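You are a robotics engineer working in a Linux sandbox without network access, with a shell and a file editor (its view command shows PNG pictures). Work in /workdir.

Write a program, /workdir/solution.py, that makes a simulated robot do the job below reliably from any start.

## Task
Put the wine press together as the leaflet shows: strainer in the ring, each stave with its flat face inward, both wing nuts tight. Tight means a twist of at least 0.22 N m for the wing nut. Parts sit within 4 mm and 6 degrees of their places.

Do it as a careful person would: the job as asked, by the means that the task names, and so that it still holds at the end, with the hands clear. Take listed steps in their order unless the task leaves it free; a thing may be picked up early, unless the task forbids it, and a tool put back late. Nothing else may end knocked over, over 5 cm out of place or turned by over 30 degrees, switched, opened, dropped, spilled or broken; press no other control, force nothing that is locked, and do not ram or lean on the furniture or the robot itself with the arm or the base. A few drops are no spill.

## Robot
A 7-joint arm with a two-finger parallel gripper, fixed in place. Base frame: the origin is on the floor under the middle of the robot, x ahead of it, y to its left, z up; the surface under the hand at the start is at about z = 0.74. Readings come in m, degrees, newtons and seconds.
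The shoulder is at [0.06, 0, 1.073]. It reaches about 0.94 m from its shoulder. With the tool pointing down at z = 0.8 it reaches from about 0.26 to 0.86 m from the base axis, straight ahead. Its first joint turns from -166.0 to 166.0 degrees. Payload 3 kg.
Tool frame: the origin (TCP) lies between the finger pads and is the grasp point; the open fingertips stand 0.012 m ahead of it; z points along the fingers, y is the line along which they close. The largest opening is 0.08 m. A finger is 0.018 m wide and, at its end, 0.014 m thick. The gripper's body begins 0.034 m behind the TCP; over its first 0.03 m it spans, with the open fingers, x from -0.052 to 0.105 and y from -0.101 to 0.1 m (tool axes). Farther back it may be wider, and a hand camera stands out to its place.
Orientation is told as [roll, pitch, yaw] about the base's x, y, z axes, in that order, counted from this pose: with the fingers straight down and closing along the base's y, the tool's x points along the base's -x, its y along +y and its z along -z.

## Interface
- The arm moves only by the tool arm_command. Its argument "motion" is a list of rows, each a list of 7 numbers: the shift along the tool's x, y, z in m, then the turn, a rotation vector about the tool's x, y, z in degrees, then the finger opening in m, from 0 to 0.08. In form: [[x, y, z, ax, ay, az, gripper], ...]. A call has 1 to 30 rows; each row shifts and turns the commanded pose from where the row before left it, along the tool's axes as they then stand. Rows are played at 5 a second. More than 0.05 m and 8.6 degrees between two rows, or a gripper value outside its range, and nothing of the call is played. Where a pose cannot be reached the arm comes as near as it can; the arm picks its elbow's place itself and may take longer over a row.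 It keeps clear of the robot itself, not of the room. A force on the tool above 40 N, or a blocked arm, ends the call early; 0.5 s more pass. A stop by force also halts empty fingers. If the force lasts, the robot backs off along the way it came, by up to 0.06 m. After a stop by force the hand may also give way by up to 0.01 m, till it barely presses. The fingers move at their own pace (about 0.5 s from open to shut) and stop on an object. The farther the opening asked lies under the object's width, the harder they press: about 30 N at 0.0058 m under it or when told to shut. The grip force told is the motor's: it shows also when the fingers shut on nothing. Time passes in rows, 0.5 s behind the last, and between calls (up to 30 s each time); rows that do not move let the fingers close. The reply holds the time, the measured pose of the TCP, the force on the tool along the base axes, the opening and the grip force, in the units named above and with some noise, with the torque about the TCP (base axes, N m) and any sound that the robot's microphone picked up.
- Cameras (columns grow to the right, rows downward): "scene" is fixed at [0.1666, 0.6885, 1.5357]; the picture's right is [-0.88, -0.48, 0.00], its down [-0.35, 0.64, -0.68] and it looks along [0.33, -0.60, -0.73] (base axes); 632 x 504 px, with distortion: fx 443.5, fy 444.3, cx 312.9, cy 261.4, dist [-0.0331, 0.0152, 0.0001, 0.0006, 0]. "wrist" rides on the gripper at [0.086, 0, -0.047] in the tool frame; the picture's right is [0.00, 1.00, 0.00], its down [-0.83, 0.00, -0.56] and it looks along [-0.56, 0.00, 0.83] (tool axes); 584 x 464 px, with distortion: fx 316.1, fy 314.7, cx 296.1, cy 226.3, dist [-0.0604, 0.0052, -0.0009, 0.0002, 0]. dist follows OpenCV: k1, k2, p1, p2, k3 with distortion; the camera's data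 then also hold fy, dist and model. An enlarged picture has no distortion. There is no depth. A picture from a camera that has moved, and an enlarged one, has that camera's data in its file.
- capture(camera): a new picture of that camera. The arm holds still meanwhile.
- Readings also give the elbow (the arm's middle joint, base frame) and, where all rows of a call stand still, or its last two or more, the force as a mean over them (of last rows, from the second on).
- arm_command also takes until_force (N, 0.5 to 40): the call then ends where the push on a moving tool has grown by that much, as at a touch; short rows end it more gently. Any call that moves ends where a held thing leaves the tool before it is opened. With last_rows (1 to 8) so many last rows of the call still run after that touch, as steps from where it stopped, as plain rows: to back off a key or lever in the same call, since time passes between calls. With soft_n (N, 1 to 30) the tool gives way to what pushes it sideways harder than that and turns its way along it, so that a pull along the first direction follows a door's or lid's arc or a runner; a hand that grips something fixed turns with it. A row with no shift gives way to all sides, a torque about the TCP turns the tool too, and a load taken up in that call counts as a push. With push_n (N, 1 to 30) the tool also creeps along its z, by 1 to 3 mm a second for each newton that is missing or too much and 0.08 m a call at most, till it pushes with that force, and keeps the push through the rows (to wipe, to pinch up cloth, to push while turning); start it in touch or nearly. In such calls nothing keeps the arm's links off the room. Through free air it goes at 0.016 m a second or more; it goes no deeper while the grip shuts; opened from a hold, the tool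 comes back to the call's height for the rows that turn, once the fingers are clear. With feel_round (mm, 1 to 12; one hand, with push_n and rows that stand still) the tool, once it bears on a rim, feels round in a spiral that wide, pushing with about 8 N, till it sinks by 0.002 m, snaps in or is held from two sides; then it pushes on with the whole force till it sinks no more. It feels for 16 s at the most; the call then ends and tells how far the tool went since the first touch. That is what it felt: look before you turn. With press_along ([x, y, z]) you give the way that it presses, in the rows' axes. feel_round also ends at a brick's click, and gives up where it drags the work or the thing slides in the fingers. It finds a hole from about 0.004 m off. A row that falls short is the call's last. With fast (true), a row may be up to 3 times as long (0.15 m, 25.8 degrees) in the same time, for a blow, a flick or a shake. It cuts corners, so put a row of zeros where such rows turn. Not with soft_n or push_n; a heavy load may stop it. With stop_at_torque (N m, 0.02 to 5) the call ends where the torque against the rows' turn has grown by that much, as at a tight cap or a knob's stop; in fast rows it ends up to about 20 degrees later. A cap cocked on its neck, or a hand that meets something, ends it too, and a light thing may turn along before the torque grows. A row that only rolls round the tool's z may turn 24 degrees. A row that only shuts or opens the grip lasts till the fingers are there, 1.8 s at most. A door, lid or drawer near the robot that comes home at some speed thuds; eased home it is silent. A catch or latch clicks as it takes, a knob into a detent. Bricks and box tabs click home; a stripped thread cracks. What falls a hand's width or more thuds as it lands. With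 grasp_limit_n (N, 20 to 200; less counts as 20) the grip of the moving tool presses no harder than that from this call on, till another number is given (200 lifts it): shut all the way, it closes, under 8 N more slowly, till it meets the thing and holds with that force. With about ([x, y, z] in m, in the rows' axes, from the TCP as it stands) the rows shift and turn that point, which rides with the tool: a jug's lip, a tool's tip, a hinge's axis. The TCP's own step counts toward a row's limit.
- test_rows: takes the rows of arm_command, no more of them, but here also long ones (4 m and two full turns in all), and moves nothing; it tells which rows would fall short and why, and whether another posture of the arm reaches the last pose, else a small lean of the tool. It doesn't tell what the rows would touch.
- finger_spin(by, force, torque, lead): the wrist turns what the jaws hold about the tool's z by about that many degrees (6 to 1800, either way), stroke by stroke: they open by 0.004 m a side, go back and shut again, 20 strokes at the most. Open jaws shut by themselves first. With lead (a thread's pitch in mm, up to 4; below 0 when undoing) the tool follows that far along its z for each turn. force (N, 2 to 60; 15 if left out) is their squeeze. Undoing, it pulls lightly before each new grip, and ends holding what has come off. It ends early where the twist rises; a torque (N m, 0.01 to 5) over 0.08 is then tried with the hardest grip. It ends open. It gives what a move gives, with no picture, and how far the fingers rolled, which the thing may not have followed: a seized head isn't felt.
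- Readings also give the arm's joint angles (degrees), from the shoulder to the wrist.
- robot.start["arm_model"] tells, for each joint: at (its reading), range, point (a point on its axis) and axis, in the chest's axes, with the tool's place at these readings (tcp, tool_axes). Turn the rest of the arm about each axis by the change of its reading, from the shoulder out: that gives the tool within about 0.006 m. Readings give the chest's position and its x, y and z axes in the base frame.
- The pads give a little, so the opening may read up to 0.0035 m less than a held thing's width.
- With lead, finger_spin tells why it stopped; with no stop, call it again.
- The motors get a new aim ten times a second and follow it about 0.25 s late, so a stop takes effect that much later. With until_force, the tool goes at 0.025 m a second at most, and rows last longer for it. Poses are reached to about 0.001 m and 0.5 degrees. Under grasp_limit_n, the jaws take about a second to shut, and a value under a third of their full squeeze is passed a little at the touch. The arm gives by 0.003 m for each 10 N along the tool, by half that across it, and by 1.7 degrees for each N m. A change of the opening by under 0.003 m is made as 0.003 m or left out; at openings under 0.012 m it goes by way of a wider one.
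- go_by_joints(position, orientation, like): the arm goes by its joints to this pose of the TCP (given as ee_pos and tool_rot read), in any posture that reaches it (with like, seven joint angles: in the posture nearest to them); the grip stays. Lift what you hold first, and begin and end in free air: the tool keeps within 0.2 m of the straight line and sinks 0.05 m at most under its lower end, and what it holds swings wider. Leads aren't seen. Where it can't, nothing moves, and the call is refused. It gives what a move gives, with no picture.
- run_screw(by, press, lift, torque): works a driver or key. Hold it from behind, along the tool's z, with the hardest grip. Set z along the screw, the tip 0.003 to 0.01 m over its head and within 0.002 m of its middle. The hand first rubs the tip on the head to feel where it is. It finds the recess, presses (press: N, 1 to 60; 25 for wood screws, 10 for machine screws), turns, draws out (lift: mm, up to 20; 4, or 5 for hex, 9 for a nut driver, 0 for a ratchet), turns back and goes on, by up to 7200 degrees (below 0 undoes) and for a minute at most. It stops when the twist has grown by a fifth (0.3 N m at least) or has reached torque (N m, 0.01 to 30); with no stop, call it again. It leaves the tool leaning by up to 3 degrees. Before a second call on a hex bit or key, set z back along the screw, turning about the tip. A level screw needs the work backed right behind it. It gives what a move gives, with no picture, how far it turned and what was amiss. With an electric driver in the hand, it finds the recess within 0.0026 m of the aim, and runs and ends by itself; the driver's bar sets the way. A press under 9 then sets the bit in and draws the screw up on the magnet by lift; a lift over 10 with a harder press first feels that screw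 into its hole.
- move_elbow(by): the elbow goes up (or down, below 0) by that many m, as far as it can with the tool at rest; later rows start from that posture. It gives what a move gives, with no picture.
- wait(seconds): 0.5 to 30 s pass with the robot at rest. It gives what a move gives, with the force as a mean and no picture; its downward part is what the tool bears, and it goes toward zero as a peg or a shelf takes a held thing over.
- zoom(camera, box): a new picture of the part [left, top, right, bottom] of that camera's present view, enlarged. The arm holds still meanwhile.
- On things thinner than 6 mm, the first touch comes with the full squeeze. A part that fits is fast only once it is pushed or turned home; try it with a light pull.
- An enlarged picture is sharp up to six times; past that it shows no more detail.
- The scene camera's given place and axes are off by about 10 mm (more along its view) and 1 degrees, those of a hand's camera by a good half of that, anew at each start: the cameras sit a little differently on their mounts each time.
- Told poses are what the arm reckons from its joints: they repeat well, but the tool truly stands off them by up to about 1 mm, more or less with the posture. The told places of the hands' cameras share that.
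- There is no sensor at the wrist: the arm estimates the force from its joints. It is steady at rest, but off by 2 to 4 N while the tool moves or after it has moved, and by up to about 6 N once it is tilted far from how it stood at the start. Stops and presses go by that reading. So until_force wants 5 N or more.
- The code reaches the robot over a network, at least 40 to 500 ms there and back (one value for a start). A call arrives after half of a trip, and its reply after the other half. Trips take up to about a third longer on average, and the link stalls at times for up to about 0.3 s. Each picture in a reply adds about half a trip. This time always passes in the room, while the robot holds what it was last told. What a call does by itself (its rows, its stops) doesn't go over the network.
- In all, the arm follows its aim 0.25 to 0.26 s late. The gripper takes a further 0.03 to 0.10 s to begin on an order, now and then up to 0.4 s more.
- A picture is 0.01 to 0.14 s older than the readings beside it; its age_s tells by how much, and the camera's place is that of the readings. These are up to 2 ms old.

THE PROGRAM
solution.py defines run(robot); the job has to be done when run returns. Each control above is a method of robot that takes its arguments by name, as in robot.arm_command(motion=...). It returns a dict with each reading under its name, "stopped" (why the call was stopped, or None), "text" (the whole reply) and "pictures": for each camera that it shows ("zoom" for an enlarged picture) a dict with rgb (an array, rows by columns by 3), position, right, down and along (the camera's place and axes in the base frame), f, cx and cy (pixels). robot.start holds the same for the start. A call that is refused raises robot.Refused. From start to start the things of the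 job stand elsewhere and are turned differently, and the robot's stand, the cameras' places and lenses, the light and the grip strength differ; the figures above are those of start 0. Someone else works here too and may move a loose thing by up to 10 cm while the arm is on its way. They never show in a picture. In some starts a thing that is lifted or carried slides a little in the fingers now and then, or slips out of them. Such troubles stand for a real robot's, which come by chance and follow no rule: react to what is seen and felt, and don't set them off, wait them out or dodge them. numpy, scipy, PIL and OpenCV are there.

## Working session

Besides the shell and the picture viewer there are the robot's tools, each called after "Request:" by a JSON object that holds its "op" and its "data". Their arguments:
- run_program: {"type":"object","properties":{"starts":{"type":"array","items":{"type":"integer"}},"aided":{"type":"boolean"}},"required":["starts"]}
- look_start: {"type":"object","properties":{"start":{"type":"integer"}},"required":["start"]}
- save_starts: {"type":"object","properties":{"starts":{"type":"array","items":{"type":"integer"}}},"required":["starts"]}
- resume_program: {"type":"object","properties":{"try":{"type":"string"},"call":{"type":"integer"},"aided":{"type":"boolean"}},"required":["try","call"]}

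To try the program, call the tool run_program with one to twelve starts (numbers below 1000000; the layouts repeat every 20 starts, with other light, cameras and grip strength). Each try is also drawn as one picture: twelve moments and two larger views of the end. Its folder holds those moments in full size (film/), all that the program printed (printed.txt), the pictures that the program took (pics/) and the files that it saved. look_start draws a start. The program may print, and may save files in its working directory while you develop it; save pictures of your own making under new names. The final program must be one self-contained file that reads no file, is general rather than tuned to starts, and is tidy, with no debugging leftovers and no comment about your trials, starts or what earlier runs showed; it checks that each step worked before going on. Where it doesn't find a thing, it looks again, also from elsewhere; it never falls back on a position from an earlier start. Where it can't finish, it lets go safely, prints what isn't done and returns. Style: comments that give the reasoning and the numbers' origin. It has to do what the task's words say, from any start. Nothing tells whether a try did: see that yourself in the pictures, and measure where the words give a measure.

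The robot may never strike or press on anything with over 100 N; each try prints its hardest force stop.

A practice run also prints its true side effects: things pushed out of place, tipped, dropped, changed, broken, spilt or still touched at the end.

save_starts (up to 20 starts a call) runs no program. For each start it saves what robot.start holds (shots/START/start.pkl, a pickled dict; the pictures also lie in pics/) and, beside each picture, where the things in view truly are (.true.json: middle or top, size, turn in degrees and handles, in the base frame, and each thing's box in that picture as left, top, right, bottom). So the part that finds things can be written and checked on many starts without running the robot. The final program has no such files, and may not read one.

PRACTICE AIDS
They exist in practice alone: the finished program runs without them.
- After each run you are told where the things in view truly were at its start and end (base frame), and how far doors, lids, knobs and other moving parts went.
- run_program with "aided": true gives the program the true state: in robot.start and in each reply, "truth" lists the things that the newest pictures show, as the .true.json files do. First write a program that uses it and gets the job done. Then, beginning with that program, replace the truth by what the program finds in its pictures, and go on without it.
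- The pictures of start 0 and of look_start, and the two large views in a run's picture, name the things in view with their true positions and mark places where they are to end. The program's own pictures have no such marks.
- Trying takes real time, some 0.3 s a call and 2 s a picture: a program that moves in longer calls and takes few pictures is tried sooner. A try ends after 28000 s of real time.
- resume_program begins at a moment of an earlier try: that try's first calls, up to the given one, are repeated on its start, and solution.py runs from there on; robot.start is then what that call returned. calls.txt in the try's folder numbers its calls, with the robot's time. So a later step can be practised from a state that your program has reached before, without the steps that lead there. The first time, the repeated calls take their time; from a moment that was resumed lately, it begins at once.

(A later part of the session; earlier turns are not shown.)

Request:
{"op": "run_program", "data": {"starts": [1,3,5,8,9,13,14,15,17,18]}}

```text
start 1: the program ran to its end; ended at 22 s after 16 calls; force stops 0; side effects: none; picture: runs/024_start1/film.png
truly, at the start (base frame, m): press pan middle [0.362, 0.441, 0.838], turned -58.0 degrees; stave ring middle [0.134, 0.536, 0.75], turned 140.0 degrees; round strainer middle [0.42, 0.196, 0.756], turned -21.0 degrees; oak stave middle [0.56, 0.258, 0.798], turned -128.0 degrees; oak stave middle [0.604, 0.223, 0.798], turned -128.0 degrees; oak stave middle [0.648, 0.189, 0.798], turned -128.0 degrees; oak stave middle [0.692, 0.154, 0.798], turned -128.0 degrees; oak stave middle [0.592, 0.299, 0.798], turned -128.0 degrees; oak stave middle [0.636, 0.264, 0.798], turned -128.0 degrees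; oak stave middle [0.68, 0.23, 0.798], turned -128.0 degrees; oak stave middle [0.724, 0.195, 0.798], turned -128.0 degrees; oak stave middle [0.624, 0.34, 0.798], turned -128.0 degrees; oak stave middle [0.668, 0.305, 0.798], turned -128.0 degrees; oak stave middle [0.712, 0.27, 0.798], turned -128.0 degrees; oak stave middle [0.756, 0.236, 0.798], turned -128.0 degrees; basket hoop middle [-0.02, 0.651, 0.749], turned -52.0 degrees
truly, at the end (base frame, m): press pan middle [0.362, 0.441, 0.838], turned -58.0 degrees; stave ring middle [0.134, 0.536, 0.75], turned 140.0 degrees; round strainer middle [0.42, 0.196, 0.756], turned -21.0 degrees; oak stave middle [0.56, 0.258, 0.798], turned -128.0 degrees; oak stave middle [0.604, 0.223, 0.798], turned -128.0 degrees; oak stave middle [0.648, 0.189, 0.798], turned -128.0 degrees; oak stave middle [0.692, 0.154, 0.798], turned -128.0 degrees; oak stave middle [0.592, 0.299, 0.798], turned -128.0 degrees; oak stave middle [0.636, 0.264, 0.798], turned -128.0 degrees; oak stave middle [0.68, 0.23, 0.798], turned -128.0 degrees; oak stave middle [0.724, 0.195, 0.798], turned -128.0 degrees; oak stave middle [0.624, 0.34, 0.798], turned -128.0 degrees; oak stave middle [0.668, 0.305, 0.798], turned -128.0 degrees; oak stave middle [0.712, 0.27, 0.798], turned -128.0 degrees; oak stave middle [0.756, 0.236, 0.798], turned -128.0 degrees; basket hoop middle [-0.02, 0.651, 0.749], turned -52.0 degrees

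start 3: the program ran to its end; ended at 21 s after 16 calls; force stops 0; side effects: none; picture: runs/024_start3/film.png
truly, at the start (base frame, m): press pan middle [0.348, 0.367, 0.838], turned -41.0 degrees; stave ring middle [0.142, 0.472, 0.75], turned 125.0 degrees; round strainer middle [0.503, 0.492, 0.756], turned -24.0 degrees; oak stave middle [0.542, 0.245, 0.798], turned -124.0 degrees; oak stave middle [0.589, 0.214, 0.798], turned -124.0 degrees; oak stave middle [0.636, 0.183, 0.798], turned -124.0 degrees; oak stave middle [0.682, 0.152, 0.798], turned -124.0 degrees; oak stave middle [0.571, 0.288, 0.798], turned -124.0 degrees; oak stave middle [0.618, 0.257, 0.798], turned -124.0 degrees; oak stave middle [0.664, 0.226, 0.798], turned -124.0 degrees; oak stave middle [0.711, 0.195, 0.798], turned -124.0 degrees; oak stave middle [0.6, 0.331, 0.798], turned -124.0 degrees; oak stave middle [0.646, 0.301, 0.798], turned -124.0 degrees; oak stave middle [0.693, 0.27, 0.798], turned -124.0 degrees; oak stave middle [0.74, 0.239, 0.798], turned -124.0 degrees; basket hoop middle [-0.017, 0.652, 0.749], turned 17.0 degrees
truly, at the end (base frame, m): press pan middle [0.348, 0.367, 0.838], turned -41.0 degrees; stave ring middle [0.142, 0.472, 0.75], turned 125.0 degrees; round strainer middle [0.503, 0.492, 0.756], turned -24.0 degrees; oak stave middle [0.542, 0.245, 0.798], turned -124.0 degrees; oak stave middle [0.589, 0.214, 0.798], turned -124.0 degrees; oak stave middle [0.636, 0.183, 0.798], turned -124.0 degrees; oak stave middle [0.682, 0.152, 0.798], turned -124.0 degrees; oak stave middle [0.571, 0.288, 0.798], turned -124.0 degrees; oak stave middle [0.618, 0.257, 0.798], turned -124.0 degrees; oak stave middle [0.664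, 0.226, 0.798], turned -124.0 degrees; oak stave middle [0.711, 0.195, 0.798], turned -124.0 degrees; oak stave middle [0.6, 0.331, 0.798], turned -124.0 degrees; oak stave middle [0.646, 0.301, 0.798], turned -124.0 degrees; oak stave middle [0.693, 0.27, 0.798], turned -124.0 degrees; oak stave middle [0.74, 0.239, 0.798], turned -124.0 degrees; basket hoop middle [-0.017, 0.652, 0.749], turned 17.0 degrees

start 5: the program ran to its end; ended at 21 s after 16 calls; force stops 0; side effects: none; picture: runs/024_start5/film.png
truly, at the start (base frame, m): press pan middle [0.492, -0.046, 0.838], turned -6.0 degrees; stave ring middle [0.435, 0.163, 0.75], turned -92.0 degrees; round strainer middle [0.449, -0.321, 0.756], turned 180.0 degrees; oak stave middle [0.569, -0.223, 0.798], turned 176.0 degrees; oak stave middle [0.565, -0.279, 0.798], turned 176.0 degrees; oak stave middle [0.561, -0.335, 0.798], turned 176.0 degrees; oak stave middle [0.556, -0.391, 0.798], turned 176.0 degrees; oak stave middle [0.621, -0.227, 0.798], turned 176.0 degrees; oak stave middle [0.617, -0.283, 0.798], turned 176.0 degrees; oak stave middle [0.612, -0.339, 0.798], turned 176.0 degrees; oak stave middle [0.608, -0.395, 0.798], turned 176.0 degrees; oak stave middle [0.673, -0.232, 0.798], turned 176.0 degrees; oak stave middle [0.669, -0.287, 0.798], turned 176.0 degrees; oak stave middle [0.664, -0.343, 0.798], turned 176.0 degrees; oak stave middle [0.66, -0.399, 0.798], turned 176.0 degrees; basket hoop middle [0.436, 0.434, 0.749], turned 36.0 degrees
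truly, at the end (base frame, m): press pan middle [0.492, -0.046, 0.838], turned -6.0 degrees; stave ring middle [0.435, 0.163, 0.75], turned -92.0 degrees; round strainer middle [0.449, -0.321, 0.756], turned 180.0 degrees; oak stave middle [0.569, -0.223, 0.798], turned 176.0 degrees; oak stave middle [0.565, -0.279, 0.798], turned 176.0 degrees; oak stave middle [0.561, -0.335, 0.798], turned 176.0 degrees; oak stave middle [0.556, -0.391, 0.798], turned 176.0 degrees; oak stave middle [0.621, -0.227, 0.798], turned 176.0 degrees; oak stave middle [0.617, -0.283, 0.798], turned 176.0 degrees; oak stave middle [0.612, -0.339, 0.798], turned 176.0 degrees; oak stave middle [0.608, -0.395, 0.798], turned 176.0 degrees; oak stave middle [0.673, -0.232, 0.798], turned 176.0 degrees; oak stave middle [0.669, -0.287, 0.798], turned 176.0 degrees; oak stave middle [0.664, -0.343, 0.798], turned 176.0 degrees; oak stave middle [0.66, -0.399, 0.798], turned 176.0 degrees; basket hoop middle [0.436, 0.434, 0.749], turned 36.0 degrees

start 8: the program ran to its end; ended at 18 s after 16 calls; force stops 0; side effects: none; picture: runs/024_start8/film.png
truly, at the start (base frame, m): press pan middle [0.374, 0.428, 0.838], turned 21.0 degrees; stave ring middle [0.144, 0.559, 0.75], turned 50.0 degrees; round strainer middle [0.473, 0.169, 0.756], turned 178.0 degrees; oak stave middle [0.539, 0.279, 0.798], turned -121.0 degrees; oak stave middle [0.587, 0.251, 0.798], turned -121.0 degrees; oak stave middle [0.635, 0.222, 0.798], turned -121.0 degrees; oak stave middle [0.684, 0.194, 0.798], turned -121.0 degrees; oak stave middle [0.566, 0.324, 0.798], turned -121.0 degrees; oak stave middle [0.614, 0.296, 0.798], turned -121.0 degrees; oak stave middle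 [0.662, 0.267, 0.798], turned -121.0 degrees; oak stave middle [0.71, 0.239, 0.798], turned -121.0 degrees; oak stave middle [0.592, 0.369, 0.798], turned -121.0 degrees; oak stave middle [0.64, 0.34, 0.798], turned -121.0 degrees; oak stave middle [0.688, 0.312, 0.798], turned -121.0 degrees; oak stave middle [0.737, 0.283, 0.798], turned -121.0 degrees; basket hoop middle [-0.038, 0.701, 0.749], turned -11.0 degrees
truly, at the end (base frame, m): press pan middle [0.374, 0.428, 0.838], turned 21.0 degrees; stave ring middle [0.144, 0.559, 0.75], turned 50.0 degrees; round strainer middle [0.473, 0.169, 0.756], turned 178.0 degrees; oak stave middle [0.539, 0.279, 0.798], turned -121.0 degrees; oak stave middle [0.587, 0.251, 0.798], turned -121.0 degrees; oak stave middle [0.635, 0.222, 0.798], turned -121.0 degrees; oak stave middle [0.684, 0.194, 0.798], turned -121.0 degrees; oak stave middle [0.566, 0.324, 0.798], turned -121.0 degrees; oak stave middle [0.614, 0.296, 0.798], turned -121.0 degrees; oak stave middle [0.662, 0.267, 0.798], turned -121.0 degrees; oak stave middle [0.71, 0.239, 0.798], turned -121.0 degrees; oak stave middle [0.592, 0.369, 0.798], turned -121.0 degrees; oak stave middle [0.64, 0.34, 0.798], turned -121.0 degrees; oak stave middle [0.688, 0.312, 0.798], turned -121.0 degrees; oak stave middle [0.737, 0.283, 0.798], turned -121.0 degrees; basket hoop middle [-0.038, 0.701, 0.749], turned -11.0 degrees

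start 9: the program ran to its end; ended at 18 s after 16 calls; force stops 0; side effects: none; picture: runs/024_start9/film.png
truly, at the start (base frame, m): press pan middle [0.565, 0.097, 0.838], turned -93.0 degrees; stave ring middle [0.45, 0.336, 0.75], turned -114.0 degrees; round strainer middle [0.355, -0.248, 0.756], turned -134.0 degrees; oak stave middle [0.563, -0.14, 0.798], turned -143.0 degrees; oak stave middle [0.597, -0.185, 0.798], turned -143.0 degrees; oak stave middle [0.631, -0.229, 0.798], turned -143.0 degrees; oak stave middle [0.664, -0.274, 0.798], turned -143.0 degrees; oak stave middle [0.604, -0.109, 0.798], turned -143.0 degrees; oak stave middle [0.638, -0.153, 0.798], turned -143.0 degrees; oak stave middle [0.672, -0.198, 0.798], turned -143.0 degrees; oak stave middle [0.706, -0.243, 0.798], turned -143.0 degrees; oak stave middle [0.646, -0.077, 0.798], turned -143.0 degrees; oak stave middle [0.68, -0.122, 0.798], turned -143.0 degrees; oak stave middle [0.713, -0.167, 0.798], turned -143.0 degrees; oak stave middle [0.747, -0.211, 0.798], turned -143.0 degrees; basket hoop middle [0.418, 0.58, 0.749], turned 59.0 degrees
truly, at the end (base frame, m): press pan middle [0.565, 0.097, 0.838], turned -93.0 degrees; stave ring middle [0.45, 0.336, 0.75], turned -114.0 degrees; round strainer middle [0.355, -0.248, 0.756], turned -134.0 degrees; oak stave middle [0.563, -0.14, 0.798], turned -143.0 degrees; oak stave middle [0.597, -0.185, 0.798], turned -143.0 degrees; oak stave middle [0.631, -0.229, 0.798], turned -143.0 degrees; oak stave middle [0.664, -0.274, 0.798], turned -143.0 degrees; oak stave middle [0.604, -0.109, 0.798], turned -143.0 degrees; oak stave middle [0.638, -0.153, 0.798], turned -143.0 degrees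; oak stave middle [0.672, -0.198, 0.798], turned -143.0 degrees; oak stave middle [0.706, -0.243, 0.798], turned -143.0 degrees; oak stave middle [0.646, -0.077, 0.798], turned -143.0 degrees; oak stave middle [0.68, -0.122, 0.798], turned -143.0 degrees; oak stave middle [0.713, -0.167, 0.798], turned -143.0 degrees; oak stave middle [0.747, -0.211, 0.798], turned -143.0 degrees; basket hoop middle [0.418, 0.58, 0.749], turned 59.0 degrees

start 13: the program ran to its end; ended at 21 s after 16 calls; force stops 0; side effects: none; picture: runs/024_start13/film.png
truly, at the start (base frame, m): press pan middle [0.304, 0.428, 0.838], turned -47.0 degrees; stave ring middle [0.046, 0.54, 0.75], turned -34.0 degrees; round strainer middle [0.389, 0.219, 0.756], turned -50.0 degrees; oak stave middle [0.468, 0.288, 0.798], turned -131.0 degrees; oak stave middle [0.511, 0.252, 0.798], turned -131.0 degrees; oak stave middle [0.553, 0.215, 0.798], turned -131.0 degrees; oak stave middle [0.595, 0.179, 0.798], turned -131.0 degrees; oak stave middle [0.502, 0.328, 0.798], turned -131.0 degrees; oak stave middle [0.545, 0.291, 0.798], turned -131.0 degrees; oak stave middle [0.587, 0.254, 0.798], turned -131.0 degrees; oak stave middle [0.629, 0.218, 0.798], turned -131.0 degrees; oak stave middle [0.536, 0.367, 0.798], turned -131.0 degrees; oak stave middle [0.578, 0.33, 0.798], turned -131.0 degrees; oak stave middle [0.621, 0.294, 0.798], turned -131.0 degrees; oak stave middle [0.663, 0.257, 0.798], turned -131.0 degrees; basket hoop middle [-0.119, 0.686, 0.749], turned -162.0 degrees
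truly, at the end (base frame, m): press pan middle [0.304, 0.428, 0.838], turned -47.0 degrees; stave ring middle [0.046, 0.54, 0.75], turned -34.0 degrees; round strainer middle [0.389, 0.219, 0.756], turned -50.0 degrees; oak stave middle [0.468, 0.288, 0.798], turned -131.0 degrees; oak stave middle [0.511, 0.252, 0.798], turned -131.0 degrees; oak stave middle [0.553, 0.215, 0.798], turned -131.0 degrees; oak stave middle [0.595, 0.179, 0.798], turned -131.0 degrees; oak stave middle [0.502, 0.328, 0.798], turned -131.0 degrees; oak stave middle [0.545, 0.291, 0.798], turned -131.0 degrees; oak stave middle [0.587, 0.254, 0.798], turned -131.0 degrees; oak stave middle [0.629, 0.218, 0.798], turned -131.0 degrees; oak stave middle [0.536, 0.367, 0.798], turned -131.0 degrees; oak stave middle [0.578, 0.33, 0.798], turned -131.0 degrees; oak stave middle [0.621, 0.294, 0.798], turned -131.0 degrees; oak stave middle [0.663, 0.257, 0.798], turned -131.0 degrees; basket hoop middle [-0.119, 0.686, 0.749], turned -162.0 degrees

start 14: the program ran to its end; ended at 19 s after 16 calls; force stops 0; side effects: none; picture: runs/024_start14/film.png
truly, at the start (base frame, m): press pan middle [0.437, 0.409, 0.838], turned -57.0 degrees; stave ring middle [0.155, 0.496, 0.75], turned -56.0 degrees; round strainer middle [0.599, 0.143, 0.756], turned 165.0 degrees; oak stave middle [0.626, 0.318, 0.798], turned -140.0 degrees; oak stave middle [0.663, 0.275, 0.798], turned -140.0 degrees; oak stave middle [0.699, 0.232, 0.798], turned -140.0 degrees; oak stave middle [0.735, 0.19, 0.798], turned -140.0 degrees; oak stave middle [0.666, 0.352, 0.798], turned -140.0 degrees; oak stave middle [0.702, 0.309, 0.798], turned -140.0 degrees; oak stave middle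 [0.738, 0.266, 0.798], turned -140.0 degrees; oak stave middle [0.775, 0.223, 0.798], turned -140.0 degrees; oak stave middle [0.706, 0.385, 0.798], turned -140.0 degrees; oak stave middle [0.742, 0.342, 0.798], turned -140.0 degrees; oak stave middle [0.778, 0.3, 0.798], turned -140.0 degrees; oak stave middle [0.814, 0.257, 0.798], turned -140.0 degrees; basket hoop middle [0.015, 0.635, 0.749], turned 95.0 degrees
truly, at the end (base frame, m): press pan middle [0.437, 0.409, 0.838], turned -57.0 degrees; stave ring middle [0.155, 0.496, 0.75], turned -56.0 degrees; round strainer middle [0.599, 0.143, 0.756], turned 165.0 degrees; oak stave middle [0.626, 0.318, 0.798], turned -140.0 degrees; oak stave middle [0.663, 0.275, 0.798], turned -140.0 degrees; oak stave middle [0.699, 0.232, 0.798], turned -140.0 degrees; oak stave middle [0.735, 0.19, 0.798], turned -140.0 degrees; oak stave middle [0.666, 0.352, 0.798], turned -140.0 degrees; oak stave middle [0.702, 0.309, 0.798], turned -140.0 degrees; oak stave middle [0.738, 0.266, 0.798], turned -140.0 degrees; oak stave middle [0.775, 0.223, 0.798], turned -140.0 degrees; oak stave middle [0.706, 0.385, 0.798], turned -140.0 degrees; oak stave middle [0.742, 0.342, 0.798], turned -140.0 degrees; oak stave middle [0.778, 0.3, 0.798], turned -140.0 degrees; oak stave middle [0.814, 0.257, 0.798], turned -140.0 degrees; basket hoop middle [0.015, 0.635, 0.749], turned 95.0 degrees

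start 15: the program ran to its end; ended at 17 s after 16 calls; force stops 0; side effects: none; picture: runs/024_start15/film.png
truly, at the start (base frame, m): press pan middle [0.592, 0.445, 0.838], turned 46.0 degrees; stave ring middle [0.421, 0.298, 0.75], turned 39.0 degrees; round strainer middle [0.533, 0.175, 0.756], turned -175.0 degrees; oak stave middle [0.612, 0.257, 0.798], turned -135.0 degrees; oak stave middle [0.652, 0.217, 0.798], turned -135.0 degrees; oak stave middle [0.691, 0.178, 0.798], turned -135.0 degrees; oak stave middle [0.731, 0.138, 0.798], turned -135.0 degrees; oak stave middle [0.649, 0.294, 0.798], turned -135.0 degrees; oak stave middle [0.689, 0.254, 0.798], turned -135.0 degrees; oak stave middle [0.728, 0.214, 0.798], turned -135.0 degrees; oak stave middle [0.768, 0.175, 0.798], turned -135.0 degrees; oak stave middle [0.686, 0.331, 0.798], turned -135.0 degrees; oak stave middle [0.725, 0.291, 0.798], turned -135.0 degrees; oak stave middle [0.765, 0.251, 0.798], turned -135.0 degrees; oak stave middle [0.804, 0.211, 0.798], turned -135.0 degrees; basket hoop middle [0.086, 0.627, 0.749], turned -25.0 degrees
truly, at the end (base frame, m): press pan middle [0.592, 0.445, 0.838], turned 46.0 degrees; stave ring middle [0.421, 0.298, 0.75], turned 39.0 degrees; round strainer middle [0.533, 0.175, 0.756], turned -175.0 degrees; oak stave middle [0.612, 0.257, 0.798], turned -135.0 degrees; oak stave middle [0.652, 0.217, 0.798], turned -135.0 degrees; oak stave middle [0.691, 0.178, 0.798], turned -135.0 degrees; oak stave middle [0.731, 0.138, 0.798], turned -135.0 degrees; oak stave middle [0.649, 0.294, 0.798], turned -135.0 degrees; oak stave middle [0.689, 0.254, 0.798], turned -135.0 degrees; oak stave middle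 [0.728, 0.214, 0.798], turned -135.0 degrees; oak stave middle [0.768, 0.175, 0.798], turned -135.0 degrees; oak stave middle [0.686, 0.331, 0.798], turned -135.0 degrees; oak stave middle [0.725, 0.291, 0.798], turned -135.0 degrees; oak stave middle [0.765, 0.251, 0.798], turned -135.0 degrees; oak stave middle [0.804, 0.211, 0.798], turned -135.0 degrees; basket hoop middle [0.086, 0.627, 0.749], turned -25.0 degrees

start 17: the program ran to its end; ended at 18 s after 16 calls; force stops 0; side effects: none; picture: runs/024_start17/film.png
truly, at the start (base frame, m): press pan middle [0.395, 0.423, 0.838], turned -54.0 degrees; stave ring middle [0.129, 0.472, 0.75], turned 51.0 degrees; round strainer middle [0.463, 0.17, 0.756], turned -8.0 degrees; oak stave middle [0.563, 0.228, 0.798], turned -114.0 degrees; oak stave middle [0.614, 0.205, 0.798], turned -114.0 degrees; oak stave middle [0.665, 0.182, 0.798], turned -114.0 degrees; oak stave middle [0.716, 0.158, 0.798], turned -114.0 degrees; oak stave middle [0.585, 0.275, 0.798], turned -114.0 degrees; oak stave middle [0.636, 0.252, 0.798], turned -114.0 degrees; oak stave middle [0.687, 0.229, 0.798], turned -114.0 degrees; oak stave middle [0.738, 0.206, 0.798], turned -114.0 degrees; oak stave middle [0.606, 0.323, 0.798], turned -114.0 degrees; oak stave middle [0.657, 0.299, 0.798], turned -114.0 degrees; oak stave middle [0.708, 0.276, 0.798], turned -114.0 degrees; oak stave middle [0.759, 0.253, 0.798], turned -114.0 degrees; basket hoop middle [-0.016, 0.628, 0.749], turned 20.0 degrees
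truly, at the end (base frame, m): press pan middle [0.395, 0.423, 0.838], turned -54.0 degrees; stave ring middle [0.129, 0.472, 0.75], turned 51.0 degrees; round strainer middle [0.463, 0.17, 0.756], turned -8.0 degrees; oak stave middle [0.563, 0.228, 0.798], turned -114.0 degrees; oak stave middle [0.614, 0.205, 0.798], turned -114.0 degrees; oak stave middle [0.665, 0.182, 0.798], turned -114.0 degrees; oak stave middle [0.716, 0.158, 0.798], turned -114.0 degrees; oak stave middle [0.585, 0.275, 0.798], turned -114.0 degrees; oak stave middle [0.636, 0.252, 0.798], turned -114.0 degrees; oak stave middle [0.687, 0.229, 0.798], turned -114.0 degrees; oak stave middle [0.738, 0.206, 0.798], turned -114.0 degrees; oak stave middle [0.606, 0.323, 0.798], turned -114.0 degrees; oak stave middle [0.657, 0.299, 0.798], turned -114.0 degrees; oak stave middle [0.708, 0.276, 0.798], turned -114.0 degrees; oak stave middle [0.759, 0.253, 0.798], turned -114.0 degrees; basket hoop middle [-0.016, 0.628, 0.749], turned 20.0 degrees

start 18: the program ran to its end; ended at 22 s after 16 calls; force stops 0; side effects: none; picture: runs/024_start18/film.png
truly, at the start (base frame, m): press pan middle [0.373, 0.427, 0.838], turned -130.0 degrees; stave ring middle [0.224, 0.568, 0.75], turned -46.0 degrees; round strainer middle [0.491, 0.603, 0.756], turned 21.0 degrees; oak stave middle [0.454, 0.279, 0.798], turned -133.0 degrees; oak stave middle [0.496, 0.241, 0.798], turned -133.0 degrees; oak stave middle [0.537, 0.203, 0.798], turned -133.0 degrees; oak stave middle [0.578, 0.165, 0.798], turned -133.0 degrees; oak stave middle [0.49, 0.317, 0.798], turned -133.0 degrees; oak stave middle [0.531, 0.28, 0.798], turned -133.0 degrees; oak stave middle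 [0.572, 0.242, 0.798], turned -133.0 degrees; oak stave middle [0.613, 0.204, 0.798], turned -133.0 degrees; oak stave middle [0.525, 0.356, 0.798], turned -133.0 degrees; oak stave middle [0.566, 0.318, 0.798], turned -133.0 degrees; oak stave middle [0.607, 0.28, 0.798], turned -133.0 degrees; oak stave middle [0.648, 0.242, 0.798], turned -133.0 degrees; basket hoop middle [0.044, 0.66, 0.749], turned -13.0 degrees
truly, at the end (base frame, m): press pan middle [0.373, 0.427, 0.838], turned -130.0 degrees; stave ring middle [0.224, 0.568, 0.75], turned -46.0 degrees; round strainer middle [0.491, 0.603, 0.756], turned 21.0 degrees; oak stave middle [0.454, 0.279, 0.798], turned -133.0 degrees; oak stave middle [0.496, 0.241, 0.798], turned -133.0 degrees; oak stave middle [0.537, 0.203, 0.798], turned -133.0 degrees; oak stave middle [0.578, 0.165, 0.798], turned -133.0 degrees; oak stave middle [0.49, 0.317, 0.798], turned -133.0 degrees; oak stave middle [0.531, 0.28, 0.798], turned -133.0 degrees; oak stave middle [0.572, 0.242, 0.798], turned -133.0 degrees; oak stave middle [0.613, 0.204, 0.798], turned -133.0 degrees; oak stave middle [0.525, 0.356, 0.798], turned -133.0 degrees; oak stave middle [0.566, 0.318, 0.798], turned -133.0 degrees; oak stave middle [0.607, 0.28, 0.798], turned -133.0 degrees; oak stave middle [0.648, 0.242, 0.798], turned -133.0 degrees; basket hoop middle [0.044, 0.66, 0.749], turned -13.0 degrees
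```

```bash
cd /workdir; ls; ls src dev runs; wc -l src/*.py; cat mk.sh; nproc
```

```text
__pycache__
dev
mk.sh
mont.py
pics
runs
shots
solution.py
src
start0
v
dev:
base0.py
c1.py
c2.py
dbg.py
e1.py
e2.py
e2a.py
e3.py
e4.py
e5.py
e6.py
e7.py
e8.py
ed.py
exp.py
h1.py
layouts.py
lib.py
m1.py
m2.py
m3.py
m4.py
meas.py
p1.py
p2.py
t1.py
t2.py
t3.py
t4.py
t5.py
t6.py
t7.py
t8.py
t9.py

runs:
002_start11
003_start11
004_start11
005_start11
006_start11
007_start11
008_start11
009_start11
010_start11
010_start15
011_start11
012_start11
013_start11
014_start11
015_start11
016_start11
016_start15
016_start19
017_start0
018_start0
018_start11
018_start2
019_start11
019_start2
020_start11
020_start16
021_start11
022_start12
022_start4
023_start11
023_start6
024_start1
024_start13
024_start14
024_start15
024_start17
024_start18
024_start3
024_start5
024_start8
024_start9

src:
a_geometry.py
b_vision.py
c_arm.py
d_bench.py
e_handler.py
f_nuts.py
g_job.py
  339 src/a_geometry.py
  258 src/b_vision.py
  215 src/c_arm.py
  454 src/d_bench.py
  244 src/e_handler.py
  175 src/f_nuts.py
   87 src/g_job.py
 1772 total
#!/bin/sh
cd /workdir; cat src/[a-y]_*.py "$@" > solution.py; python3 -m py_compile solution.py
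2
```

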